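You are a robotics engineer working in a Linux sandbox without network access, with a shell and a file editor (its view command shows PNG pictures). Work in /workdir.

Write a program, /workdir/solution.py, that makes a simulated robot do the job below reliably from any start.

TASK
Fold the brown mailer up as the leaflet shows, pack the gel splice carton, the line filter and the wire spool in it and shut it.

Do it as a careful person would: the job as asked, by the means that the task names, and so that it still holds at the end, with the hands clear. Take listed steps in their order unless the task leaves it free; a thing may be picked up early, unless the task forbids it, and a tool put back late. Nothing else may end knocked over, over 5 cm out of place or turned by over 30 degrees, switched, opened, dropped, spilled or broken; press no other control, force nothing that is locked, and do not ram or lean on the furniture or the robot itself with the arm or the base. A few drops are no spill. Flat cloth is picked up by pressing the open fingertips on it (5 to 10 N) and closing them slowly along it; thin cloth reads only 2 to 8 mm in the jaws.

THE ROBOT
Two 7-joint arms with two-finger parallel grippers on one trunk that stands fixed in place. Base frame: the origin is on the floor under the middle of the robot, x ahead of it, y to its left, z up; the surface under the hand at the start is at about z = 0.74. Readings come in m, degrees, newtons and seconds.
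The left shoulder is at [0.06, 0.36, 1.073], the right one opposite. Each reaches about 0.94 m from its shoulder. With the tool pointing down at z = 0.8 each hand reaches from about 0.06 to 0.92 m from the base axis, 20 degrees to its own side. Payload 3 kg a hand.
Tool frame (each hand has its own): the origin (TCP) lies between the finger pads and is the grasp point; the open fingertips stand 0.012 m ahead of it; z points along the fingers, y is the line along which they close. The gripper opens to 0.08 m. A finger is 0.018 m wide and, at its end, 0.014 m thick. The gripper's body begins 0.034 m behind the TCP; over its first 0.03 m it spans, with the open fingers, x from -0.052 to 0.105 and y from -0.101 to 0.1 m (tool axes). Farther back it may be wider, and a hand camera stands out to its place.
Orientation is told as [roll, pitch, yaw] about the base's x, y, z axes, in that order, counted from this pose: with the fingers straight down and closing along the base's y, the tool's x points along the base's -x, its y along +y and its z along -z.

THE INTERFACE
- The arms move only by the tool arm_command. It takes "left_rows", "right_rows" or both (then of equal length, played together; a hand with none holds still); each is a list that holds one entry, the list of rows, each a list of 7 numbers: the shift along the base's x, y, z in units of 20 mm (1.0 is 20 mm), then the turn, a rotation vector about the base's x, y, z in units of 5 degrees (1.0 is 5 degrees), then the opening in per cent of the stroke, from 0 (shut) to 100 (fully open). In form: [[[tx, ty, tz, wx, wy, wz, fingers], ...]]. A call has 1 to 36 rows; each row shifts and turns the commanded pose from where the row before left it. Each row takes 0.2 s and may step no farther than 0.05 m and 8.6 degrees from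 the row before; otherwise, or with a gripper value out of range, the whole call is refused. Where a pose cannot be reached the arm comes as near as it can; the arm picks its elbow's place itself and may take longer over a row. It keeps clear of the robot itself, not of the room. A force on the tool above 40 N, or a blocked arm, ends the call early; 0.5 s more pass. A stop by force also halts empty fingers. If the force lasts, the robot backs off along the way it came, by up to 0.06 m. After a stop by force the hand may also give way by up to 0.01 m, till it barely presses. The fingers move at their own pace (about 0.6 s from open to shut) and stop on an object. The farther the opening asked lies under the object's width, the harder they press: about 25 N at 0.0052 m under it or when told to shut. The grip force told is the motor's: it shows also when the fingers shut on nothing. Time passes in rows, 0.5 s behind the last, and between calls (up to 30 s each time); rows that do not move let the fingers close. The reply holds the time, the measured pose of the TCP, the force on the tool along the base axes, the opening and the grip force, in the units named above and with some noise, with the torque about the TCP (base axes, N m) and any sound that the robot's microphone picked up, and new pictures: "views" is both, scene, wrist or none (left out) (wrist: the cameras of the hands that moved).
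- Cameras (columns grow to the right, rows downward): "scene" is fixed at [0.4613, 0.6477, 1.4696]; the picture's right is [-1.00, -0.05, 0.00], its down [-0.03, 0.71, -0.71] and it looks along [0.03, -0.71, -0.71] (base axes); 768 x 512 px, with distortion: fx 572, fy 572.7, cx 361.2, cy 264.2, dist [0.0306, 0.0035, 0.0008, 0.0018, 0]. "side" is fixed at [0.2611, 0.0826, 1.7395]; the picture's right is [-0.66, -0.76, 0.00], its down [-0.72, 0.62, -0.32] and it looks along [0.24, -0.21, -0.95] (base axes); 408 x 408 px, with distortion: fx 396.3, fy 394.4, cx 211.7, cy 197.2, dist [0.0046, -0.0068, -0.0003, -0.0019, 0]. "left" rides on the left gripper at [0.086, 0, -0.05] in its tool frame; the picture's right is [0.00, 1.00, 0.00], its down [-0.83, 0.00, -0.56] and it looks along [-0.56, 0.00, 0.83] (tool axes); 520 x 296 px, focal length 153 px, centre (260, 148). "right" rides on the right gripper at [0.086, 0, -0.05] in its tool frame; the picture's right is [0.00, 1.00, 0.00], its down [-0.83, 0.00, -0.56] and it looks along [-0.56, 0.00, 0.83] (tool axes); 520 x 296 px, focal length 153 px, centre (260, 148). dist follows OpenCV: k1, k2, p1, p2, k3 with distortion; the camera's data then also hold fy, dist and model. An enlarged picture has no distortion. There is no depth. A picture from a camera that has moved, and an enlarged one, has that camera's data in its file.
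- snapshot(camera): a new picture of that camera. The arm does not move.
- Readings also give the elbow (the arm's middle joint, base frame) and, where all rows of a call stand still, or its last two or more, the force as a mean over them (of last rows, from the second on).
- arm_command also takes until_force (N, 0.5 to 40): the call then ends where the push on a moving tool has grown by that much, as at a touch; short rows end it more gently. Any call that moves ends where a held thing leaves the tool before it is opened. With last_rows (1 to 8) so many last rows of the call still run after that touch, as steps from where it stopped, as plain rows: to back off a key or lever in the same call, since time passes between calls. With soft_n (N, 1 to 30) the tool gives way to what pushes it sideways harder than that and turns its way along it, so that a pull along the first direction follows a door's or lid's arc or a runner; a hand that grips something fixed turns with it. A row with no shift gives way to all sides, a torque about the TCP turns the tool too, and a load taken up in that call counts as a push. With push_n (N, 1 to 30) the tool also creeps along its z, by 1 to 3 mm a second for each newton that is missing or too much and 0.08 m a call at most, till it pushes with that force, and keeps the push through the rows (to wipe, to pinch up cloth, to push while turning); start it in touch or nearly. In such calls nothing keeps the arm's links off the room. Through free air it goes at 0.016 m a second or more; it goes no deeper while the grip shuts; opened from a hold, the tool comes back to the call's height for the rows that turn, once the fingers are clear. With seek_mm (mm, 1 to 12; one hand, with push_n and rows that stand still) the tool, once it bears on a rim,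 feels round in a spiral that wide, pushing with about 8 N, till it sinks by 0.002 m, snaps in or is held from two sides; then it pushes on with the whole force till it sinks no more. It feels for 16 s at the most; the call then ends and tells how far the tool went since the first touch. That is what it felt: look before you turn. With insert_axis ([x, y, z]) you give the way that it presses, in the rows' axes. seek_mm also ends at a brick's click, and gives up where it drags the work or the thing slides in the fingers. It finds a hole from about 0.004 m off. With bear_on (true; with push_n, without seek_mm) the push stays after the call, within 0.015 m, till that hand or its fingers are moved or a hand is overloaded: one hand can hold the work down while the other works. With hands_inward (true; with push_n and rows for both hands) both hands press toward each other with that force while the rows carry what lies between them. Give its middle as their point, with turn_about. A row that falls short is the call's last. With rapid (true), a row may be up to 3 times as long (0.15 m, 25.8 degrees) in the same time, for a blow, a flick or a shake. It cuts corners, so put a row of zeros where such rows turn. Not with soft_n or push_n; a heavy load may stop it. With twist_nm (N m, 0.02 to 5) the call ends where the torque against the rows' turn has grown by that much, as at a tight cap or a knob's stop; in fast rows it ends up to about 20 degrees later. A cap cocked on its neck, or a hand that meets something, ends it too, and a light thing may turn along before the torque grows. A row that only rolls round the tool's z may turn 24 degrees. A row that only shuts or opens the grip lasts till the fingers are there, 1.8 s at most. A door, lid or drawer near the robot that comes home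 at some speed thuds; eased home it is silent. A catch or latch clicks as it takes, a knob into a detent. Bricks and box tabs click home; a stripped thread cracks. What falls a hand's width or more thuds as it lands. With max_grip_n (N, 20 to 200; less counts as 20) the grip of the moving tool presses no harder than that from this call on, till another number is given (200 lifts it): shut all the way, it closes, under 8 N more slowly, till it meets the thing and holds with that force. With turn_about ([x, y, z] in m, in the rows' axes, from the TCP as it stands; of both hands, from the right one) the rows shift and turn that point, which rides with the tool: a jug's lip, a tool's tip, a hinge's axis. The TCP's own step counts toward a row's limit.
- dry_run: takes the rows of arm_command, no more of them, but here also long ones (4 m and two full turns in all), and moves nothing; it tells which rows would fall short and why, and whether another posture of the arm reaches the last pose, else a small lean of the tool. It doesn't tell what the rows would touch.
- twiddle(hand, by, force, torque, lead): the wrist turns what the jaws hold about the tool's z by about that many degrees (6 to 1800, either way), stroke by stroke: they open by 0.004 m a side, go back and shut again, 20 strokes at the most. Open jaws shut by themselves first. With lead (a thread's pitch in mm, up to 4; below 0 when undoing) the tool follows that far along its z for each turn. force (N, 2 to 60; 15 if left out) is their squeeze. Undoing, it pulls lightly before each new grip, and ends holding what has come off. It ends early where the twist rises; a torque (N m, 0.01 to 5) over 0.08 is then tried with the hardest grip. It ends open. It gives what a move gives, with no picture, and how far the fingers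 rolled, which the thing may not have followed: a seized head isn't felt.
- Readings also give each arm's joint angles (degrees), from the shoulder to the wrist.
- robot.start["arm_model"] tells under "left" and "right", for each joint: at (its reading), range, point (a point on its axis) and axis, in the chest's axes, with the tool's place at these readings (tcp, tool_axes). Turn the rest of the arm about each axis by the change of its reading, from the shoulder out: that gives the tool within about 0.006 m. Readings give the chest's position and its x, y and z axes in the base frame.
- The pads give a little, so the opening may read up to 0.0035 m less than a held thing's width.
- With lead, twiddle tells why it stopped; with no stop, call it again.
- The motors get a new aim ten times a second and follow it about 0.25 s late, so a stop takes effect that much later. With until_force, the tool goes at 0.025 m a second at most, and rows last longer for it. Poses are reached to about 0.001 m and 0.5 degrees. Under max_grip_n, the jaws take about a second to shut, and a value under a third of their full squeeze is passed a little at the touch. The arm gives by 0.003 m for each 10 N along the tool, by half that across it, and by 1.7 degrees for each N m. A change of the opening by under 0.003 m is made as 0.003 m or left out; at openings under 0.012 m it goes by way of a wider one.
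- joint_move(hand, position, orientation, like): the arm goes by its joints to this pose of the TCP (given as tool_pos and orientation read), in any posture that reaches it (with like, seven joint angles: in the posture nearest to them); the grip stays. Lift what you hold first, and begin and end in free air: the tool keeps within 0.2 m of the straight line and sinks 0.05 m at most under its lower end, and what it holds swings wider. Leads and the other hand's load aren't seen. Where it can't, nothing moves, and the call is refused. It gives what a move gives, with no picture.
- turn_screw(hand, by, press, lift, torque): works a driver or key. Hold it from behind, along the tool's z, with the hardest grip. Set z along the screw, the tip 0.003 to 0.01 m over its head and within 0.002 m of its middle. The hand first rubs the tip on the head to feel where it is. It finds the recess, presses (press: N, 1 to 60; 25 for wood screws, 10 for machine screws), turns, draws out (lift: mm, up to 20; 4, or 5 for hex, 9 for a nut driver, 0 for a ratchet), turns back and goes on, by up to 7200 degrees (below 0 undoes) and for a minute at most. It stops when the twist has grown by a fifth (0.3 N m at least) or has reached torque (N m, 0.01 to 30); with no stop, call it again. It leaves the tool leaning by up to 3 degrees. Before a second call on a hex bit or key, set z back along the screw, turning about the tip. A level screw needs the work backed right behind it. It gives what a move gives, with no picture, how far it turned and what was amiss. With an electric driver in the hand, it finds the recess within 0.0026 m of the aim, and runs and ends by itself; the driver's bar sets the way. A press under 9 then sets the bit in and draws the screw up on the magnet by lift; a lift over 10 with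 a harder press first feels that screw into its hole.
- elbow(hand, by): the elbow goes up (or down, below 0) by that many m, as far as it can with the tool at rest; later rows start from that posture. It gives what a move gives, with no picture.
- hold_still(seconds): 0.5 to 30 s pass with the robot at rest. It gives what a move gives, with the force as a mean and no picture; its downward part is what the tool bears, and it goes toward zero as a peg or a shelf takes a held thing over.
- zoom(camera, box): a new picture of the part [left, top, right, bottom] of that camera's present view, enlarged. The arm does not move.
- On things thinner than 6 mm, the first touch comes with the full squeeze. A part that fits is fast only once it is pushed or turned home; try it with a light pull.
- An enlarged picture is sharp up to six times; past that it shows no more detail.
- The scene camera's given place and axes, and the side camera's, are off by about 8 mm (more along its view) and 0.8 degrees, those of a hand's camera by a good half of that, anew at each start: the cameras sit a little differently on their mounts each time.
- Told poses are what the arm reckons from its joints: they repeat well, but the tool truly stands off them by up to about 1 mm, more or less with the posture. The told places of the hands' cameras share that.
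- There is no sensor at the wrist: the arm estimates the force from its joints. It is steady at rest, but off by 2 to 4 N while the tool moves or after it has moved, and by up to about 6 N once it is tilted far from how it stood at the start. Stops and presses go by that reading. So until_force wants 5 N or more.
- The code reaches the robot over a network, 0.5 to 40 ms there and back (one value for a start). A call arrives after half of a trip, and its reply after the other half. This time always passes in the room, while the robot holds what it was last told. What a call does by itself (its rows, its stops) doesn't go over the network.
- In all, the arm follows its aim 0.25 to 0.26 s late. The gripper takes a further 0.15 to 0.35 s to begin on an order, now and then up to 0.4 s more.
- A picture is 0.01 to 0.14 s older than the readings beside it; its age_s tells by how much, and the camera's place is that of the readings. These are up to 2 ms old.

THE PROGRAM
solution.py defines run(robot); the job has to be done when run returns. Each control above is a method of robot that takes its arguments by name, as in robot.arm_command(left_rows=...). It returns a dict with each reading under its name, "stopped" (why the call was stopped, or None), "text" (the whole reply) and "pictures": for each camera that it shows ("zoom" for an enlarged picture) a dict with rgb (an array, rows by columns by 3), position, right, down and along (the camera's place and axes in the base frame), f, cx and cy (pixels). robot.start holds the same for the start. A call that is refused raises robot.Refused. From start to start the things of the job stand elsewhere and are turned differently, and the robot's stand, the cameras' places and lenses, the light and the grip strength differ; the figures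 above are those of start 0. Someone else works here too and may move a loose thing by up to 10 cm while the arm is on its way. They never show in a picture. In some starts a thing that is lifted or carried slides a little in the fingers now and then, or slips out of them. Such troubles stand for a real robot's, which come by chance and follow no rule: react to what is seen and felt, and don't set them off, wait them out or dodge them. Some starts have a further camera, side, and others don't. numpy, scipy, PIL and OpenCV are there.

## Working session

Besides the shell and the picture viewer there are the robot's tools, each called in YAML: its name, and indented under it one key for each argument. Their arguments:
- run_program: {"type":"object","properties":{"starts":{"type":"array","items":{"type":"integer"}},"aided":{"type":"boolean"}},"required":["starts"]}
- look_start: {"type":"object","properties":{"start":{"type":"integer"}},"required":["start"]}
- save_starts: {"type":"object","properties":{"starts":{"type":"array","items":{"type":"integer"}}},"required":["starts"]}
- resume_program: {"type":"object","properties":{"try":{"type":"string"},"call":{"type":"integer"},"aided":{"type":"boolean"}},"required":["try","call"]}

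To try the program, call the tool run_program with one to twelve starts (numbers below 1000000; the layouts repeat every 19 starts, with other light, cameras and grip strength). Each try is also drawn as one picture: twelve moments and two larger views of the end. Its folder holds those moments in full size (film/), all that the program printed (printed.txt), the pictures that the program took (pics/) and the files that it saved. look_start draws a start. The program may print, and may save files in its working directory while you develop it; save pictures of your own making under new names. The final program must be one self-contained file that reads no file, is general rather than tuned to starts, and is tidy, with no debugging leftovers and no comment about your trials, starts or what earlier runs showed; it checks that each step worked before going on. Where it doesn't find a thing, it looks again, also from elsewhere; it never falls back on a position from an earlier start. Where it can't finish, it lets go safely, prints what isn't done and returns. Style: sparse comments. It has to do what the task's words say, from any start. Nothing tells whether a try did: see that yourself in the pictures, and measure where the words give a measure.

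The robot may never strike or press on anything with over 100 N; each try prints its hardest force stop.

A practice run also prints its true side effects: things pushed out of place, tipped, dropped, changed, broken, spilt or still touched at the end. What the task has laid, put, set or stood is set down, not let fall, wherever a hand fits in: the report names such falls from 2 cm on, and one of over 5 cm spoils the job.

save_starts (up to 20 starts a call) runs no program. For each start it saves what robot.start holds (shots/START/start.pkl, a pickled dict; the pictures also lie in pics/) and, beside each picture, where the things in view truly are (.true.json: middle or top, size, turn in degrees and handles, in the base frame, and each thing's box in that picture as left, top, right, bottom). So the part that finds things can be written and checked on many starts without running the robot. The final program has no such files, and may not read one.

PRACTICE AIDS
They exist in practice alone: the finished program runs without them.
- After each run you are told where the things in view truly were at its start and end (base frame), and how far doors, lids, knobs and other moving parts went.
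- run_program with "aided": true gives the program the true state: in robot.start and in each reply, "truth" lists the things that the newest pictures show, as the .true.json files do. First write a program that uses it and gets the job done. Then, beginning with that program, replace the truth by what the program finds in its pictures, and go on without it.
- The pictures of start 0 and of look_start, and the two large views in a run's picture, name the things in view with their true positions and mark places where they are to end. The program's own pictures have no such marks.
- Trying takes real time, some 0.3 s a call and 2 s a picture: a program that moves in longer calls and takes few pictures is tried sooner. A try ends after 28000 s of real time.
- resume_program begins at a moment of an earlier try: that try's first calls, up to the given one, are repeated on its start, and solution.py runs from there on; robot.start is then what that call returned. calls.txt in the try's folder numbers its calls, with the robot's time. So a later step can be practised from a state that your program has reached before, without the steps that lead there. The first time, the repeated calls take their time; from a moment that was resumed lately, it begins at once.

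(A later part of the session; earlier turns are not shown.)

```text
truly, at the end (base frame, m): brown mailer middle [0.433, 0.032, 0.741], turned -85.0 degrees; gel splice carton middle [0.434, 0.011, 0.751], turned -174.0 degrees; brown mailer inside top [0.437, 0.032, 0.743], turned -85.0 degrees; line filter middle [0.427, 0.059, 0.752], turned 6.0 degrees; wire spool middle [0.428, 0.012, 0.768], turned -67.0 degrees; brown mailer left wall top middle [0.425, 0.117, 0.808], turned to 91.3 degrees (shut 90.0, open 0.0); brown mailer lid middle [0.433, 0.032, 0.806], turned to 91.5 degrees (shut 90.0, open 0.0); brown mailer left lid wing middle [0.428, 0.106, 0.782], turned to 95.4 degrees (shut 90.0, open 0.0); brown mailer left inner wall middle [0.425, 0.113, 0.776], turned to 88.1 degrees (shut 90.0, open 0.0); brown mailer left outer wall middle [0.424, 0.12, 0.775], turned to 89.6 degrees (shut 90.0, open 0.0); brown mailer left back ear middle [0.453, 0.119, 0.773], turned to 89.5 degrees (shut 90.0, open 0.0); brown mailer left front ear middle [0.396, 0.114, 0.774], turned to 89.4 degrees (shut 90.0, open 0.0); brown mailer back wall middle [0.484, 0.037, 0.775], turned to 90.9 degrees (shut 90.0, open 0.0); brown mailer right wall top middle [0.441, -0.053, 0.808], turned to 91.2 degrees (shut 90.0, open 0.0); brown mailer tuck flap middle [0.384, 0.027, 0.774], turned to 88.1 degrees (shut 90.0, open 0.0); brown mailer front wall middle [0.381, 0.027, 0.775], turned to 89.4 degrees (shut 90.0, open 0.0)
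truly, parts that move: brown mailer left inner wall turns from 90 (shut) to 0 (open) degrees: -0 at the start, -0 to 109.5 on the way, 88.1 at the end; brown mailer left wall top turns from 90 (shut) to 0 (open) degrees: -0 at the start, -0 to 98 on the way, 91.3 at the end; brown mailer left outer wall turns from 90 (shut) to 0 (open) degrees: -0 at the start, -0 to 90.4 on the way, 89.6 at the end; brown mailer left back ear turns from 90 (shut) to 0 (open) degrees: 0 at the start, 0 to 153.3 on the way, 89.5 at the end; brown mailer left front ear turns from 90 (shut) to 0 (open) degrees: -0 at the start, -14 to 157.6 on the way, 89.4 at the end; brown mailer right inner wall turns from 90 (shut) to 0 (open) degrees: -0 at the start, -0 to 111.6 on the way, 88.2 at the end; brown mailer left lid wing turns from 90 (shut) to 0 (open) degrees: 0 at the start, -0.7 to 160 on the way, 95.4 at the end; brown mailer right wall top turns from 90 (shut) to 0 (open) degrees: -0 at the start, -0 to 98.3 on the way, 91.2 at the end
DONE

start 9: the program ran to its end; ended at 404 s after 210 calls; force stops 0; side effects: none; picture: runs/068_start9/film.png
truly, at the start (base frame, m): brown mailer middle [0.379, -0.017, 0.741], turned -76.0 degrees; gel splice carton middle [0.587, -0.202, 0.748], turned 178.0 degrees; brown mailer inside top [0.383, -0.016, 0.743], turned -76.0 degrees; line filter middle [0.429, -0.332, 0.749], turned -144.0 degrees; wire spool middle [0.601, 0.184, 0.748], turned -34.0 degrees; brown mailer right inner wall middle [0.427, -0.206, 0.741], turned to -0.0 degrees (shut 90.0, open 0.0); brown mailer left lid wing middle [0.518, 0.123, 0.741], turned to 0.0 degrees (shut 90.0, open 0.0); brown mailer tuck flap middle [0.62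, 0.044, 0.741], turned to -0.0 degrees (shut 90.0, open 0.0); brown mailer right wall top middle [0.418, -0.171, 0.741], turned to -0.0 degrees (shut 90.0, open 0.0); brown mailer right outer wall middle [0.409, -0.135, 0.741], turned to -0.0 degrees (shut 90.0, open 0.0); leaflet middle [0.821, -0.032, 0.873], turned -87.0 degrees; brown mailer lid middle [0.543, 0.024, 0.741], turned to -0.0 degrees (shut 90.0, open 0.0); brown mailer right back ear middle [0.487, -0.101, 0.741], turned to 0.0 degrees (shut 90.0, open 0.0); brown mailer left back ear middle [0.434, 0.108, 0.741], turned to 0.0 degrees (shut 90.0, open 0.0); brown mailer right front ear middle [0.325, -0.142, 0.741], turned to -0.0 degrees (shut 90.0, open 0.0); brown mailer right lid wing middle [0.567, -0.074, 0.741], turned to 0.0 degrees (shut 90.0, open 0.0)
truly, at the end (base frame, m): brown mailer middle [0.387, -0.01, 0.748], turned -92.0 degrees; gel splice carton middle [0.586, -0.204, 0.748], turned -179.0 degrees; brown mailer inside top [0.391, -0.01, 0.749], turned -92.0 degrees; line filter middle [0.487, -0.36, 0.749], turned 180.0 degrees; wire spool middle [0.601, 0.184, 0.748], turned -34.0 degrees; brown mailer right inner wall middle [0.385, -0.201, 0.776], turned to 0.8 degrees (shut 90.0, open 0.0); brown mailer right wall top middle [0.385, -0.166, 0.766], turned to 0.7 degrees (shut 90.0, open 0.0); brown mailer left inner wall middle [0.392, 0.185, 0.75], turned to 0.7 degrees (shut 90.0, open 0.0); brown mailer left wall top middle [0.391, 0.149, 0.749], turned to 0.7 degrees (shut 90.0, open 0.0); brown mailer right outer wall middle [0.384, -0.131, 0.757], turned to 14.7 degrees (shut 90.0, open 0.0); brown mailer right front ear middle [0.357, -0.093, 0.787], turned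 to 91.4 degrees (shut 90.0, open 0.0); brown mailer left front ear middle [0.361, 0.075, 0.787], turned to 92.7 degrees (shut 90.0, open 0.0); brown mailer left outer wall middle [0.39, 0.112, 0.749], turned to 0.5 degrees (shut 90.0, open 0.0); brown mailer right back ear middle [0.467, -0.097, 0.764], turned to 90.0 degrees (shut 90.0, open 0.0); brown mailer left back ear middle [0.472, 0.074, 0.764], turned to 88.2 degrees (shut 90.0, open 0.0); brown mailer right lid wing middle [0.551, -0.116, 0.742], turned to 1.2 degrees (shut 90.0, open 0.0)
truly, parts that move: brown mailer right inner wall turns from 90 (shut) to 0 (open) degrees: -0 at the start, -0 to 2.8 on the way, 0.8 at the end; brown mailer left lid wing turns from 90 (shut) to 0 (open) degrees: 0 at the start, 0 to 9.8 on the way, 1.3 at the end; brown mailer tuck flap turns from 90 (shut) to 0 (open) degrees: -0 at the start, -0 to -0 on the way, 0 at the end; brown mailer right wall top turns from 90 (shut) to 0 (open) degrees: -0 at the start, -0 to 3.6 on the way, 0.7 at the end; brown mailer right outer wall turns from 90 (shut) to 0 (open) degrees: -0 at the start, -0 to 39.8 on the way, 14.7 at the end; brown mailer lid turns from 90 (shut) to 0 (open) degrees: -0 at the start, -0.9 to 10 on the way, 0.7 at the end; brown mailer right back ear turns from 90 (shut) to 0 (open) degrees: 0 at the start, 0 to 155.4 on the way, 90 at the end; brown mailer left back ear turns from 90 (shut) to 0 (open) degrees: 0 at the start, 0 to 152.1 on the way, 88.2 at the end
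raise the back wall: the lid is not in the fingers
raise the back wall: the lid is not in the fingers
raise the back wall: the lid is not in the fingers
raise the back wall: the lid is not in the fingers
TROUBLE 210 Trouble('failed: raise the back wall') []

start 10: the program ran to its end; ended at 773 s after 419 calls; force stops 0; side effects: none; picture: runs/068_start10/film.png
truly, at the start (base frame, m): brown mailer middle [0.421, 0.092, 0.741], turned -62.0 degrees; gel splice carton middle [0.367, -0.145, 0.748], turned 25.0 degrees; brown mailer inside top [0.424, 0.094, 0.743], turned -62.0 degrees; line filter middle [0.559, -0.144, 0.749], turned 36.0 degrees; wire spool middle [0.703, 0.313, 0.748], turned 7.0 degrees; brown mailer left lid wing middle [0.521, 0.261, 0.741], turned to 0.0 degrees (shut 90.0, open 0.0); brown mailer right inner wall middle [0.513, -0.079, 0.741], turned to -0.0 degrees (shut 90.0, open 0.0); brown mailer left back ear middle [0.444, 0.227, 0.741], turned to 0.0 degrees (shut 90.0, open 0.0); brown mailer tuck flap middle [0.64, 0.209, 0.741], turned to -0.0 degrees (shut 90.0, open 0.0); brown mailer lid middle [0.569, 0.172, 0.741], turned to -0.0 degrees (shut 90.0, open 0.0); brown mailer right wall top middle [0.496, -0.048, 0.741], turned to -0.0 degrees (shut 90.0, open 0.0); brown mailer back wall middle [0.496, 0.132, 0.741], turned to -0.0 degrees (shut 90.0, open 0.0); brown mailer left wall top middle [0.346, 0.232, 0.741], turned to -0.0 degrees (shut 90.0, open 0.0); brown mailer left inner wall middle [0.329, 0.264, 0.741], turned to -0.0 degrees (shut 90.0, open 0.0); brown mailer right outer wall middle [0.478, -0.015, 0.741], turned to -0.0 degrees (shut 90.0, open 0.0); brown mailer left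 outer wall middle [0.363, 0.2, 0.741], turned to -0.0 degrees (shut 90.0, open 0.0)
truly, at the end (base frame, m): brown mailer middle [0.431, 0.03, 0.741], turned -86.0 degrees; gel splice carton middle [0.436, 0.008, 0.751], turned 3.0 degrees; brown mailer inside top [0.435, 0.031, 0.743], turned -86.0 degrees; line filter middle [0.433, 0.054, 0.752], turned 4.0 degrees; wire spool middle [0.427, 0.006, 0.768], turned 41.0 degrees; brown mailer left wall top middle [0.425, 0.115, 0.808], turned to 92.2 degrees (shut 90.0, open 0.0); brown mailer lid middle [0.431, 0.03, 0.806], turned to 91.5 degrees (shut 90.0, open 0.0); brown mailer left lid wing middle [0.428, 0.104, 0.782], turned to 96.4 degrees (shut 90.0, open 0.0); brown mailer left inner wall middle [0.425, 0.111, 0.776], turned to 87.2 degrees (shut 90.0, open 0.0); brown mailer left outer wall middle [0.425, 0.119, 0.775], turned to 89.6 degrees (shut 90.0, open 0.0); brown mailer left back ear middle [0.453, 0.117, 0.773], turned to 89.5 degrees (shut 90.0, open 0.0); brown mailer left front ear middle [0.396, 0.113, 0.774], turned to 89.4 degrees (shut 90.0, open 0.0); brown mailer back wall middle [0.482, 0.034, 0.775], turned to 91.0 degrees (shut 90.0, open 0.0); brown mailer right wall top middle [0.437, -0.055, 0.808], turned to 91.6 degrees (shut 90.0, open 0.0); brown mailer tuck flap middle [0.382, 0.027, 0.774], turned to 88.1 degrees (shut 90.0, open 0.0); brown mailer front wall middle [0.379, 0.027, 0.775], turned to 89.4 degrees (shut 90.0, open 0.0)
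truly, parts that move: brown mailer left lid wing turns from 90 (shut) to 0 (open) degrees: 0 at the start, 0 to 161.3 on the way, 96.4 at the end; brown mailer right inner wall turns from 90 (shut) to 0 (open) degrees: -0 at the start, -0 to 119 on the way, 87.8 at the end; brown mailer left back ear turns from 90 (shut) to 0 (open) degrees: 0 at the start, 0 to 156.4 on the way, 89.5 at the end; brown mailer tuck flap turns from 90 (shut) to 0 (open) degrees: -0 at the start, -0.8 to 108.2 on the way, 88.1 at the end; brown mailer lid turns from 90 (shut) to 0 (open) degrees: -0 at the start, -13.6 to 91.5 on the way, 91.5 at the end; brown mailer right wall top turns from 90 (shut) to 0 (open) degrees: -0 at the start, -0 to 97.7 on the way, 91.6 at the end; brown mailer back wall turns from 90 (shut) to 0 (open) degrees: -0 at the start, -0.3 to 91 on the way, 91 at the end; brown mailer left wall top turns from 90 (shut) to 0 (open) degrees: -0 at the start, -0 to 99.1 on the way, 92.2 at the end
raise the back wall: the lid is not in the fingers
DONE

start 13: the program ran to its end; ended at 676 s after 366 calls; force stops 0; side effects: none; picture: runs/068_start13/film.png
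truly, at the start (base frame, m): brown mailer middle [0.418, 0.014, 0.741], turned -123.0 degrees; gel splice carton middle [0.407, -0.345, 0.748], turned 72.0 degrees; brown mailer inside top [0.422, 0.012, 0.743], turned -123.0 degrees; line filter middle [0.496, -0.265, 0.749], turned 28.0 degrees; wire spool middle [0.519, 0.321, 0.748], turned 153.0 degrees; brown mailer left inner wall middle [0.525, 0.178, 0.741], turned to -0.0 degrees (shut 90.0, open 0.0); brown mailer left wall top middle [0.505, 0.148, 0.741], turned to -0.0 degrees (shut 90.0, open 0.0); brown mailer left outer wall middle [0.485, 0.117, 0.741], turned to -0.0 degrees (shut 90.0, open 0.0); brown mailer tuck flap middle [0.626, -0.121, 0.741], turned to -0.0 degrees (shut 90.0, open 0.0); brown mailer right lid wing middle [0.504, -0.162, 0.741], turned to 0.0 degrees (shut 90.0, open 0.0); brown mailer left back ear middle [0.547, 0.059, 0.741], turned to 0.0 degrees (shut 90.0, open 0.0); brown mailer left front ear middle [0.407, 0.15, 0.741], turned to -0.0 degrees (shut 90.0, open 0.0); brown mailer lid middle [0.56, -0.078, 0.741], turned to -0.0 degrees (shut 90.0, open 0.0); brown mailer left lid wing middle [0.615, 0.008, 0.741], turned to 0.0 degrees (shut 90.0, open 0.0); leaflet middle [0.804, -0.035, 0.873], turned -82.0 degrees; brown mailer right back ear middle [0.43, -0.121, 0.741], turned to 0.0 degrees (shut 90.0, open 0.0)
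truly, at the end (base frame, m): brown mailer middle [0.389, -0.012, 0.741], turned -87.0 degrees; gel splice carton middle [0.388, -0.036, 0.751], turned 4.0 degrees; brown mailer inside top [0.393, -0.012, 0.743], turned -87.0 degrees; line filter middle [0.386, 0.014, 0.752], turned 4.0 degrees; wire spool middle [0.385, -0.034, 0.768], turned -166.0 degrees; brown mailer left wall top middle [0.384, 0.073, 0.808], turned to 91.3 degrees (shut 90.0, open 0.0); brown mailer lid middle [0.389, -0.012, 0.806], turned to 91.5 degrees (shut 90.0, open 0.0); brown mailer left lid wing middle [0.386, 0.062, 0.782], turned to 96.8 degrees (shut 90.0, open 0.0); brown mailer left inner wall middle [0.384, 0.069, 0.776], turned to 88.1 degrees (shut 90.0, open 0.0); brown mailer left outer wall middle [0.383, 0.076, 0.775], turned to 89.6 degrees (shut 90.0, open 0.0); brown mailer left back ear middle [0.412, 0.075, 0.773], turned to 89.5 degrees (shut 90.0, open 0.0); brown mailer left front ear middle [0.354, 0.071, 0.774], turned to 89.4 degrees (shut 90.0, open 0.0); brown mailer back wall middle [0.439, -0.009, 0.775], turned to 91.0 degrees (shut 90.0, open 0.0); brown mailer right wall top middle [0.394, -0.097, 0.808], turned to 91.4 degrees (shut 90.0, open 0.0); brown mailer tuck flap middle [0.34, -0.015, 0.774], turned to 88.1 degrees (shut 90.0, open 0.0); brown mailer front wall middle [0.337, -0.015, 0.775], turned to 89.3 degrees (shut 90.0, open 0.0)
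truly, parts that move: brown mailer left inner wall turns from 90 (shut) to 0 (open) degrees: -0 at the start, -0 to 116.2 on the way, 88.1 at the end; brown mailer left wall top turns from 90 (shut) to 0 (open) degrees: -0 at the start, -0 to 99.3 on the way, 91.3 at the end; brown mailer left outer wall turns from 90 (shut) to 0 (open) degrees: -0 at the start, -0 to 90.5 on the way, 89.6 at the end; brown mailer tuck flap turns from 90 (shut) to 0 (open) degrees: -0 at the start, -0 to 112 on the way, 88.1 at the end; brown mailer right lid wing turns from 90 (shut) to 0 (open) degrees: 0 at the start, 0 to 158.9 on the way, 93.2 at the end; brown mailer left back ear turns from 90 (shut) to 0 (open) degrees: 0 at the start, 0 to 153.6 on the way, 89.5 at the end; brown mailer left front ear turns from 90 (shut) to 0 (open) degrees: -0 at the start, -19.5 to 157.8 on the way, 89.4 at the end; brown mailer lid turns from 90 (shut) to 0 (open) degrees: -0 at the start, -13.1 to 91.5 on the way, 91.5 at the end
DONE

start 14: the program ran to its end; ended at 925 s after 528 calls; force stops 0; side effects: none; picture: runs/068_start14/film.png
truly, at the start (base frame, m): brown mailer middle [0.374, -0.009, 0.741], turned -117.0 degrees; gel splice carton middle [0.594, -0.246, 0.748], turned -158.0 degrees; brown mailer inside top [0.378, -0.011, 0.743], turned -117.0 degrees; line filter middle [0.365, -0.26, 0.749], turned -3.0 degrees; wire spool middle [0.487, 0.262, 0.748], turned -69.0 degrees; leaflet middle [0.789, 0.082, 0.873], turned -85.0 degrees; brown mailer right lid wing middle [0.477, -0.176, 0.741], turned to 0.0 degrees (shut 90.0, open 0.0); brown mailer left lid wing middle [0.57, 0.004, 0.741], turned to 0.0 degrees (shut 90.0,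 open 0.0); brown mailer left inner wall middle [0.463, 0.164, 0.741], turned to -0.0 degrees (shut 90.0, open 0.0); brown mailer tuck flap middle [0.595, -0.123, 0.741], turned to -0.0 degrees (shut 90.0, open 0.0); brown mailer left back ear middle [0.498, 0.048, 0.741], turned to 0.0 degrees (shut 90.0, open 0.0); brown mailer left wall top middle [0.447, 0.132, 0.741], turned to -0.0 degrees (shut 90.0, open 0.0); brown mailer lid middle [0.524, -0.086, 0.741], turned to -0.0 degrees (shut 90.0, open 0.0); brown mailer right back ear middle [0.399, -0.143, 0.741], turned to 0.0 degrees (shut 90.0, open 0.0); brown mailer left outer wall middle [0.43, 0.099, 0.741], turned to -0.0 degrees (shut 90.0, open 0.0); brown mailer back wall middle [0.45, -0.048, 0.741], turned to -0.0 degrees (shut 90.0, open 0.0)
truly, at the end (base frame, m): brown mailer middle [0.391, -0.003, 0.741], turned -84.0 degrees; gel splice carton middle [0.392, -0.026, 0.751], turned -174.0 degrees; brown mailer inside top [0.395, -0.002, 0.743], turned -84.0 degrees; line filter middle [0.389, 0.025, 0.752], turned 7.0 degrees; wire spool middle [0.388, -0.022, 0.768], turned -33.0 degrees; brown mailer left wall top middle [0.382, 0.082, 0.808], turned to 93.3 degrees (shut 90.0, open 0.0); brown mailer lid middle [0.391, -0.003, 0.806], turned to 91.5 degrees (shut 90.0, open 0.0); brown mailer left lid wing middle [0.385, 0.073, 0.782], turned to 92.6 degrees (shut 90.0, open 0.0); brown mailer left inner wall middle [0.382, 0.078, 0.775], turned to 86.1 degrees (shut 90.0, open 0.0); brown mailer left outer wall middle [0.382, 0.085, 0.775], turned to 89.6 degrees (shut 90.0, open 0.0); brown mailer left back ear middle [0.41, 0.085, 0.773], turned to 89.5 degrees (shut 90.0, open 0.0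); brown mailer left front ear middle [0.353, 0.079, 0.774], turned to 89.4 degrees (shut 90.0, open 0.0); brown mailer back wall middle [0.442, 0.003, 0.775], turned to 91.1 degrees (shut 90.0, open 0.0); brown mailer right wall top middle [0.4, -0.088, 0.808], turned to 91.4 degrees (shut 90.0, open 0.0); brown mailer tuck flap middle [0.342, -0.008, 0.774], turned to 88.1 degrees (shut 90.0, open 0.0); brown mailer front wall middle [0.339, -0.008, 0.775], turned to 89.3 degrees (shut 90.0, open 0.0)
truly, parts that move: brown mailer right lid wing turns from 90 (shut) to 0 (open) degrees: 0 at the start, 0 to 159.3 on the way, 90.1 at the end; brown mailer left lid wing turns from 90 (shut) to 0 (open) degrees: 0 at the start, -1.4 to 157.8 on the way, 92.6 at the end; brown mailer left inner wall turns from 90 (shut) to 0 (open) degrees: -0 at the start, -0 to 99.6 on the way, 86.1 at the end; brown mailer tuck flap turns from 90 (shut) to 0 (open) degrees: -0 at the start, -0 to 112.9 on the way, 88.1 at the end; brown mailer left back ear turns from 90 (shut) to 0 (open) degrees: 0 at the start, 0 to 154 on the way, 89.5 at the end; brown mailer left wall top turns from 90 (shut) to 0 (open) degrees: -0 at the start, -0 to 99.4 on the way, 93.3 at the end; brown mailer lid turns from 90 (shut) to 0 (open) degrees: -0 at the start, -14.5 to 91.5 on the way, 91.5 at the end; brown mailer right back ear turns from 90 (shut) to 0 (open) degrees: 0 at the start, 0 to 153.5 on the way, 89.5 at the end
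DONE

start 17: the program ran to its end; ended at 782 s after 443 calls; force stops 0; side effects: none; picture: runs/068_start17/film.png
truly, at the start (base frame, m): brown mailer middle [0.42, 0.002, 0.741], turned -65.0 degrees; gel splice carton middle [0.418, -0.287, 0.748], turned -90.0 degrees; brown mailer inside top [0.424, 0.004, 0.743], turned -65.0 degrees; line filter middle [0.346, -0.206, 0.749], turned -74.0 degrees; wire spool middle [0.622, 0.276, 0.748], turned 34.0 degrees; brown mailer left lid wing middle [0.53, 0.165, 0.741], turned to 0.0 degrees (shut 90.0, open 0.0); brown mailer left back ear middle [0.45, 0.135, 0.741], turned to 0.0 degrees (shut 90.0, open 0.0); brown mailer lid middle [0.573, 0.073, 0.741], turned to -0.0 degrees (shut 90.0, open 0.0); brown mailer tuck flap middle [0.645, 0.106, 0.741], turned to -0.0 degrees (shut 90.0, open 0.0); brown mailer left wall top middle [0.353, 0.146, 0.741], turned to -0.0 degrees (shut 90.0, open 0.0); brown mailer back wall middle [0.497, 0.038, 0.741], turned to -0.0 degrees (shut 90.0, open 0.0); brown mailer left outer wall middle [0.369, 0.113, 0.741], turned to -0.0 degrees (shut 90.0, open 0.0); brown mailer left inner wall middle [0.338, 0.179, 0.741], turned to -0.0 degrees (shut 90.0, open 0.0); brown mailer right lid wing middle [0.615, -0.02, 0.741], turned to 0.0 degrees (shut 90.0, open 0.0); brown mailer left front ear middle [0.299, 0.064, 0.741], turned to -0.0 degrees (shut 90.0, open 0.0); brown mailer right inner wall middle [0.502, -0.175, 0.741], turned to -0.0 degrees (shut 90.0, open 0.0)
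truly, at the end (base frame, m): brown mailer middle [0.429, 0.016, 0.741], turned -87.0 degrees; gel splice carton middle [0.432, -0.007, 0.751], turned -175.0 degrees; brown mailer inside top [0.433, 0.016, 0.743], turned -87.0 degrees; line filter middle [0.428, 0.043, 0.752], turned -177.0 degrees; wire spool middle [0.425, -0.006, 0.768], turned 100.0 degrees; brown mailer left wall top middle [0.424, 0.101, 0.808], turned to 91.8 degrees (shut 90.0, open 0.0); brown mailer lid middle [0.429, 0.016, 0.806], turned to 91.5 degrees (shut 90.0, open 0.0); brown mailer left lid wing middle [0.426, 0.09, 0.782], turned to 96.2 degrees (shut 90.0, open 0.0); brown mailer left inner wall middle [0.424, 0.097, 0.776], turned to 87.6 degrees (shut 90.0, open 0.0); brown mailer left outer wall middle [0.424, 0.104, 0.775], turned to 89.6 degrees (shut 90.0, open 0.0); brown mailer left back ear middle [0.452, 0.102, 0.773], turned to 89.5 degrees (shut 90.0, open 0.0); brown mailer left front ear middle [0.395, 0.099, 0.774], turned to 89.4 degrees (shut 90.0, open 0.0); brown mailer back wall middle [0.48, 0.019, 0.775], turned to 91.1 degrees (shut 90.0, open 0.0); brown mailer right wall top middle [0.434, -0.069, 0.808], turned to 91.7 degrees (shut 90.0, open 0.0); brown mailer tuck flap middle [0.38, 0.013, 0.774], turned to 88.1 degrees (shut 90.0, open 0.0); brown mailer front wall middle [0.377, 0.013, 0.775], turned to 89.3 degrees (shut 90.0, open 0.0)
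truly, parts that move: brown mailer left lid wing turns from 90 (shut) to 0 (open) degrees: 0 at the start, 0 to 161.4 on the way, 96.2 at the end; brown mailer left back ear turns from 90 (shut) to 0 (open) degrees: 0 at the start, 0 to 154.9 on the way, 89.5 at the end; brown mailer lid turns from 90 (shut) to 0 (open) degrees: -0 at the start, -12.6 to 91.5 on the way, 91.5 at the end; brown mailer tuck flap turns from 90 (shut) to 0 (open) degrees: -0 at the start, -0 to 112.8 on the way, 88.1 at the end; brown mailer left wall top turns from 90 (shut) to 0 (open) degrees: -0 at the start, -0 to 98.1 on the way, 91.8 at the end; brown mailer back wall turns from 90 (shut) to 0 (open) degrees: -0 at the start, -0.3 to 92.7 on the way, 91.1 at the end; brown mailer left outer wall turns from 90 (shut) to 0 (open) degrees: -0 at the start, -0 to 90.4 on the way, 89.6 at the end; brown mailer left inner wall turns from 90 (shut) to 0 (open) degrees: -0 at the start, -0 to 110.2 on the way, 87.6 at the end
pack the wire spool: the wire spool is not in the mailer
pack the wire spool: the wire spool is not in the mailer
DONE

start 18: the program ran to its end; ended at 747 s after 403 calls; force stops 0; side effects: none; picture: runs/068_start18/film.png
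truly, at the start (base frame, m): brown mailer middle [0.384, 0.106, 0.741], turned -97.0 degrees; gel splice carton middle [0.369, -0.262, 0.748], turned -102.0 degrees; brown mailer inside top [0.388, 0.106, 0.743], turned -97.0 degrees; line filter middle [0.594, -0.185, 0.749], turned 12.0 degrees; wire spool middle [0.503, 0.354, 0.748], turned 136.0 degrees; brown mailer left inner wall middle [0.406, 0.3, 0.741], turned to -0.0 degrees (shut 90.0, open 0.0); brown mailer left lid wing middle [0.562, 0.187, 0.741], turned to 0.0 degrees (shut 90.0, open 0.0); brown mailer left back ear middle [0.479, 0.203, 0.741], turned to 0.0 degrees (shut 90.0, open 0.0); splice tray middle [0.635, 0.575, 0.745], turned -1.0 degrees; brown mailer left wall top middle [0.402, 0.264, 0.741], turned to -0.0 degrees (shut 90.0, open 0.0); brown mailer left outer wall middle [0.398, 0.227, 0.741], turned to -0.0 degrees (shut 90.0, open 0.0); splice tray middle [0.635, 0.66, 0.745], turned 2.0 degrees; brown mailer lid middle [0.551, 0.086, 0.741], turned to -0.0 degrees (shut 90.0, open 0.0); tray lid middle [0.81, 0.575, 0.752], turned 0.0 degrees; brown mailer back wall middle [0.468, 0.096, 0.741], turned to -0.0 degrees (shut 90.0, open 0.0); brown mailer tuck flap middle [0.63, 0.077, 0.741], turned to -0.0 degrees (shut 90.0, open 0.0)
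truly, at the end (base frame, m): brown mailer middle [0.436, 0.03, 0.741], turned -86.0 degrees; gel splice carton middle [0.438, 0.006, 0.751], turned -175.0 degrees; brown mailer inside top [0.44, 0.03, 0.743], turned -86.0 degrees; line filter middle [0.434, 0.055, 0.752], turned 4.0 degrees; wire spool middle [0.433, 0.007, 0.768], turned 171.0 degrees; brown mailer left wall top middle [0.429, 0.115, 0.808], turned to 92.8 degrees (shut 90.0, open 0.0); brown mailer lid middle [0.436, 0.03, 0.806], turned to 91.5 degrees (shut 90.0, open 0.0); brown mailer left lid wing middle [0.432, 0.105, 0.782], turned to 94.5 degrees (shut 90.0, open 0.0); brown mailer left inner wall middle [0.43, 0.111, 0.776], turned to 86.6 degrees (shut 90.0, open 0.0); brown mailer left outer wall middle [0.429, 0.118, 0.775], turned to 89.6 degrees (shut 90.0, open 0.0); brown mailer left back ear middle [0.457, 0.117, 0.773], turned to 89.5 degrees (shut 90.0, open 0.0); brown mailer left front ear middle [0.4, 0.113, 0.774], turned to 89.5 degrees (shut 90.0, open 0.0); brown mailer back wall middle [0.486, 0.034, 0.775], turned to 91.0 degrees (shut 90.0, open 0.0); brown mailer right wall top middle [0.442, -0.055, 0.808], turned to 90.9 degrees (shut 90.0, open 0.0); brown mailer tuck flap middle [0.387, 0.026, 0.774], turned to 88.1 degrees (shut 90.0, open 0.0); brown mailer front wall middle [0.384, 0.026, 0.775], turned to 89.3 degrees (shut 90.0, open 0.0)
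truly, parts that move: brown mailer left inner wall turns from 90 (shut) to 0 (open) degrees: -0 at the start, -0 to 110.1 on the way, 86.6 at the end; brown mailer left lid wing turns from 90 (shut) to 0 (open) degrees: 0 at the start, -1.2 to 160.9 on the way, 94.5 at the end; brown mailer left back ear turns from 90 (shut) to 0 (open) degrees: 0 at the start, 0 to 156.8 on the way, 89.5 at the end; brown mailer left wall top turns from 90 (shut) to 0 (open) degrees: -0 at the start, -0 to 99 on the way, 92.8 at the end; brown mailer left outer wall turns from 90 (shut) to 0 (open) degrees: -0 at the start, -0 to 90.5 on the way, 89.6 at the end; brown mailer lid turns from 90 (shut) to 0 (open) degrees: -0 at the start, -16.8 to 91.5 on the way, 91.5 at the end; brown mailer back wall turns from 90 (shut) to 0 (open) degrees: -0 at the start, -0.1 to 92.7 on the way, 91 at the end; brown mailer tuck flap turns from 90 (shut) to 0 (open) degrees: -0 at the start, -0.2 to 109.8 on the way, 88.1 at the end
raise the back wall: the lid is not in the fingers
DONE
```

```bash
cd /workdir; for s in 9 10 18 5; do echo "=== $s"; grep -n -A22 "left ears" runs/068_start$s/log.txt | cut -c1-230 | sed -n 1,24p; done
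```

```text
=== 9
24:## 126 fold in the left ears -> 3 t255
25-133 seen [ 1.5 152.6] -0.3 a0.97 m2336 err [0.7 1. ] -0.4 front=85/84
26-   ! 139 row 14 (left hand): the held thing left the tool; the commanded
27-PRINT raise the back wall: the lid is not in the fingers ['back:1374', 'raise_back_wall:1183']
28-150 seen [-2.2 155.3] 0.3 a0.71 m2781 err [-1. 1.6] 0.3 front=87/84
29-156 seen [ 2.7 150.2] -0.0 a0.74 m2354 err [0.9 0.6] -0.1 front=83/80
30-joint_move 165 left [-6.0, -34.8, 17.3, 165.3, 12.8, 49.0, -45.0] [6.5, -33.9, 3.4, 165.5, 2.4, 48.4, -37.4]
31-PRINT raise the back wall: the lid is not in the fingers ['back:1374', 'raise_back_wall:1183']
32-171 seen [ 7.4 151.9] -0.6 a0.67 m3014 err [-0.5 2.2] 0.3 front=87/84
33-178 seen [ 3.1 150. ] -0.3 a0.75 m2571 err [1.3 1.4] -0.3 front=82/80
34-PRINT raise the back wall: the lid is not in the fingers ['back:1374', 'raise_back_wall:1183']
35-192 seen [ 5.6 151.2] -1.2 a0.65 m3096 err [-1.3 1.5] -0.2 front=86/83
36-198 seen [ 3.1 149.9] -0.4 a0.72 m2606 err [0.2 1.2] -0.5 front=82/79
37-PRINT raise the back wall: the lid is not in the fingers ['back:1374', 'raise_back_wall:1183']
38-TROUBLE 210 Trouble('failed: raise the back wall') []
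=== 10
31:## 153 fold in the left ears -> 3 t291
32-160 seen [-24.3 151. ] -0.5 a0.96 m1087 err [-0.1 0.6] -1.0 front=84/84
33-PRINT raise the back wall: the lid is not in the fingers ['back:1374', 'raise_back_wall:1183']
34-174 seen [-22.8 152. ] -0.8 a0.89 m3567 err [1.4 -0.3] -0.2 front=85/84
35-180 seen [-26.6 151.9] -0.5 a0.92 m1177 err [0.5 0.6] -1.0 front=86/85
36-192 seen [-28.9 146.3] -0.6 a0.96 m180 err [1.2 -0. ] -0.0 front=85/84 back=90/90 lid=-14/-13 RO=19 RW=13/13
37-## 193 raise the back wall -> 4 t365
38-   ! 210 row 4 (right hand): the held thing left the tool; the commanded
39-   ! 215 heard: click
40-joint_move 224 left [-37.0, -34.3, 43.0, 158.6, 29.0, 52.1, -63.5] [4.0, -26.5, -0.4, 160.3, -0.2, 45.9, -41.5]
41-joint_move 230 right [55.6, -35.0, -45.5, 158.1, -30.9, 52.5, -8.7] [7.6, -26.1, 5.3, 159.8, 3.3, 46.2, -34.4]
42-233 seen [-28.1 145.4] 2.0 a0.97 m124 err [1. -0.9] -0.4 front=89 back=86 lid=-0/-2 RW=9/9
43-## 234 lock the right side -> 5 t432
44-240 seen [-28.3 146.8] 2.4 a0.94 m54 err [0.9 0.5] -0.0 front=90/88 back=87/87 lid=-1/-0 RW=2/3
45-   ! 261 row 4 (left hand): the held thing left the tool; the commanded 
46-   ! 264 heard: click
47-joint_move 278 left [50.6, -38.8, -49.8, 158.3, -35.8, 54.8, -15.3] [4.2, -26.4, -0.9, 160.2, -0.5, 46.3, -41.6]
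48-281 seen [-26.5 146.6] 2.4 a0.98 m22 err [0.6 0.3] -0.1 front=90 back=90/89 lid=-2/-1 RW=6/8
49-## 282 lock the left side -> 6 t510
50-285 spot gel splice carton [594.4 -268.2] 0.96 [-1.6 -1.2]
51-299 seen [-25.8 145.4] 2.4 a0.98 m399 err [1.3 -0.9] -0.1 front=90/89 back=89 lid=-1/-1 RW=8/8 g[22 3 11]0
52-## 300 pack the gel splice carton -> 7 t538
53-302 spot line filter [693.3 -188.9] 0.81 [-1.7 -1.9]
=== 18
24:## 127 fold in the left ears -> 3 t250
25-134 seen [-25.5 151.3] 0.3 a0.96 m3488 err [1.1 0.7] 0.4 front=83/83
26-   ! 140 row 9 (left hand): the held thing left the tool; the commanded 
27-PRINT raise the back wall: the lid is not in the fingers ['back:1374', 'raise_back_wall:1183']
28-151 seen [-26.1 155.7] 0.5 a0.90 m3100 err [1.5 2. ] 0.6 front=85/86
29-157 seen [-26. 151.8] -0.0 a0.98 m3501 err [0.6 1.2] 0.1 front=85/85
30-169 seen [-27.5 148.8] -0.1 a0.96 m45 err [1.2 1.1] 0.1 front=87/86 back=92/93 lid=-16/-16 RO=18 RW=11/11
31-## 170 raise the back wall -> 4 t330
32-   ! 187 row 4 (right hand): the held thing left the tool; the commanded
33-   ! 192 heard: click
34-joint_move 201 left [-44.2, -38.4, 49.9, 158.1, 35.7, 54.9, -68.3] [3.3, -26.7, 0.4, 160.4, 0.0, 46.1, -41.2]
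35-joint_move 207 right [55.1, -33.2, -44.8, 157.3, -29.9, 51.6, -10.5] [7.5, -24.8, 5.2, 158.9, 2.8, 45.8, -35.0]
36-210 seen [-26.2 150.1] 2.7 a0.96 m0 err [0.4 0.5] -0.2 front=89 back=87 lid=-5/-6 RW=8/7
37-## 211 lock the right side -> 5 t400
38-217 seen [-25.8 149.9] 3.2 a0.97 m33 err [0.9 0.2] 0.3 front=90/88 back=87/88 lid=-4/-5 RW=3/2
39-   ! 241 row 4 (left hand): the held thing left the tool; the commanded 
40-   ! 244 heard: click
41-joint_move 258 left [50.8, -38.5, -49.9, 158.1, -35.4, 54.6, -14.9] [3.5, -26.2, 0.0, 159.8, 0.0, 46.6, -41.6]
42-261 seen [-24.7 150.1] 3.0 a0.97 m223 err [0.9 0.4] 0.2 front=90 back=88/89 lid=-5/-6 RW=7/7
43-## 262 lock the left side -> 6 t485
44-265 spot gel splice carton [699.3 -264.5] 0.96 [0.3 -3.5]
45-279 seen [-24.9 151.1] 2.8 a0.99 m364 err [0.8 1.3] -0.0 front=90/89 back=88 lid=-5/-6 RW=7/7 g[22 -1 11]0
46-## 280 pack the gel splice carton -> 7 t514
=== 5
27:## 133 fold in the left ears -> 3 t264
28-141 seen [-22.7 104.5] -0.8 a0.98 m624 err [-0.4 -0.9] 0.0 front=84/83
29-PRINT raise the back wall: the lid is not in the fingers ['back:1374', 'raise_back_wall:1183']
30-155 seen [-22.5 105.2] -1.1 a0.88 m889 err [-1.2 -2.2] -0.2 front=84/84
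31-161 seen [-23.4 105.2] -0.3 a0.95 m591 err [-0.1 -1.2] -0.5 front=84/84
32-173 seen [-23.8 100.3] -0.5 a0.92 m31 err [0.5 -1.2] -0.6 front=84/84 back=91/90 lid=-14/-14 RO=19 RW=13/13
33-## 174 raise the back wall -> 4 t338
34-   ! 191 row 3 (right hand): the held thing left the tool; the commanded
35-   ! 191 heard: click
36-joint_move 203 left [-38.0, -34.8, 44.6, 158.3, 30.6, 52.5, -63.9] [3.8, -26.2, 0.7, 160.1, 0.5, 45.8, -41.0]
37-joint_move 209 right [59.1, -36.5, -49.4, 157.1, -34.0, 53.9, -7.4] [7.1, -25.2, 4.8, 159.2, 3.0, 45.8, -35.7]
38-212 seen [-23.7 96.5] -0.2 a0.98 m202 err [0.6 -1. ] -0.3 front=89 back=86 lid=-0/-1 RW=10/9
39-## 213 lock the right side -> 5 t403
40-219 seen [-23. 96.2] 0.1 a0.98 m39 err [0.2 -0.2] -0.1 front=89/88 back=87/87 lid=-0/-1 RW=6/5
41-   ! 241 row 3 (left hand): the held thing left the tool; the commanded 
42-   ! 241 heard: click
43-joint_move 258 left [49.5, -37.9, -47.6, 158.8, -34.2, 54.1, -15.4] [4.0, -27.1, 0.4, 160.6, 0.1, 46.4, -40.8]
44-261 seen [-22.6 96.9] -0.1 a1.00 m0 err [-0.3 -0.5] -0.3 front=90/89 back=89 lid=-1/-1 RW=9/10
45-## 262 lock the left side -> 6 t481
46-265 spot gel splice carton [705. -303.2] 0.99 [-1. -1.2]
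47-279 seen [-22. 96.2] -0.4 a0.98 m326 err [0.3 -1.2] -0.5 front=90 back=89/89 lid=-1/-1 RW=10/10 g[20 1 11]1
48-## 280 pack the gel splice carton -> 7 t512
49-282 spot line filter [581.5 -266.6] 0.8 [-3.5 0.4]
```

```bash
cd /workdir; ls runs/068_start9 | head -30; sed -n 130,142p runs/068_start9/calls.txt | cut -c1-200; echo; sed -n 157,168p runs/068_start10/calls.txt | cut -c1-200; grep -n "^(13[3-9]\|^(14[0-2]" runs/068_start9/joints.txt | cut -c1-250
```

```text
calls.txt
film
film.png
joints.txt
log.txt
pics
printed.txt
solution.py
state014.txt
state070.txt
state098.txt
state126.txt
v029.pkl
v037.pkl
v046.pkl
v069.pkl
v076.pkl
v097.pkl
v104.pkl
v125.pkl
v133.pkl
v150.pkl
v156.pkl
v171.pkl
v178.pkl
v192.pkl
v198.pkl
130 262.7 s arm_command
131 263.5 s arm_command
132 266.0 s arm_command
133 266.0 s zoom
134 269.1 s arm_command
135 271.8 s arm_command
136 273.1 s arm_command
137 274.5 s arm_command
138 276.2 s arm_command
139 280.1 s arm_command
140 282.6 s arm_command
141 283.5 s arm_command
142 284.6 s hold_still

157 298.9 s arm_command
158 299.6 s arm_command
159 301.3 s arm_command
160 301.3 s zoom
161 304.4 s arm_command
162 307.1 s arm_command
163 308.2 s arm_command
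164 309.6 s arm_command
165 311.5 s arm_command
166 313.4 s arm_command
167 314.3 s arm_command
168 317.9 s arm_command
105:(134, ['run', 'attempt', 'back', 'raise_back_wall', 'travel', 'move'], [12.5, 43.3, 1.5, 82.3, 47.2, 91.8, -18.7], [14.1, 19.1, 34.1, 144.7, -46.2, 36.0, 0.1])
106:(135, ['run', 'attempt', 'back', 'raise_back_wall', 'go', 'move'], [12.5, 43.1, 1.5, 82.5, 47.2, 91.6, -18.9], [16.8, 19.3, 4.8, 161.8, -54.6, -24.7, -12.1])
107:(136, ['run', 'attempt', 'back', 'raise_back_wall', 'go', 'move'], [13.9, 49.0, 0.0, 81.1, 48.2, 88.9, -22.5], [16.7, 19.3, 5.0, 161.7, -54.9, -24.5, -11.8])
108:(137, ['run', 'attempt', 'back', 'raise_back_wall', 'go', 'move'], [15.8, 48.3, 1.5, 86.2, 50.3, 83.6, -23.9], [15.0, 19.1, 6.2, 161.4, -57.7, -23.4, -9.4])
109:(138, ['attempt', 'back', 'raise_back_wall', 'grip', 'go', 'move'], [16.0, 48.5, 1.4, 86.0, 49.8, 83.4, -23.9], [15.2, 19.4, 6.0, 161.4, -57.6, -23.6, -9.9])
110:(139, ['<module>', 'run', 'attempt', 'back', 'raise_back_wall', 'move'], [8.6, 42.1, 7.7, 98.4, 53.8, 77.4, -67.8], [1.6, 16.6, 37.9, 152.4, -46.1, 19.1, -4.3])
111:(140, ['back', 'raise_back_wall', 'let_go', 'grip', 'go', 'move'], [8.8, 42.1, 7.9, 98.6, 53.9, 77.2, -67.9], [1.8, 16.4, 37.9, 152.3, -46.6, 19.0, -4.5])
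112:(141, ['back', 'raise_back_wall', 'let_go', 'withdraw', 'go', 'move'], [5.9, 41.8, 6.6, 95.0, 51.4, 82.3, -66.5], [1.8, 16.4, 37.9, 152.3, -46.6, 18.9, -4.5])
```

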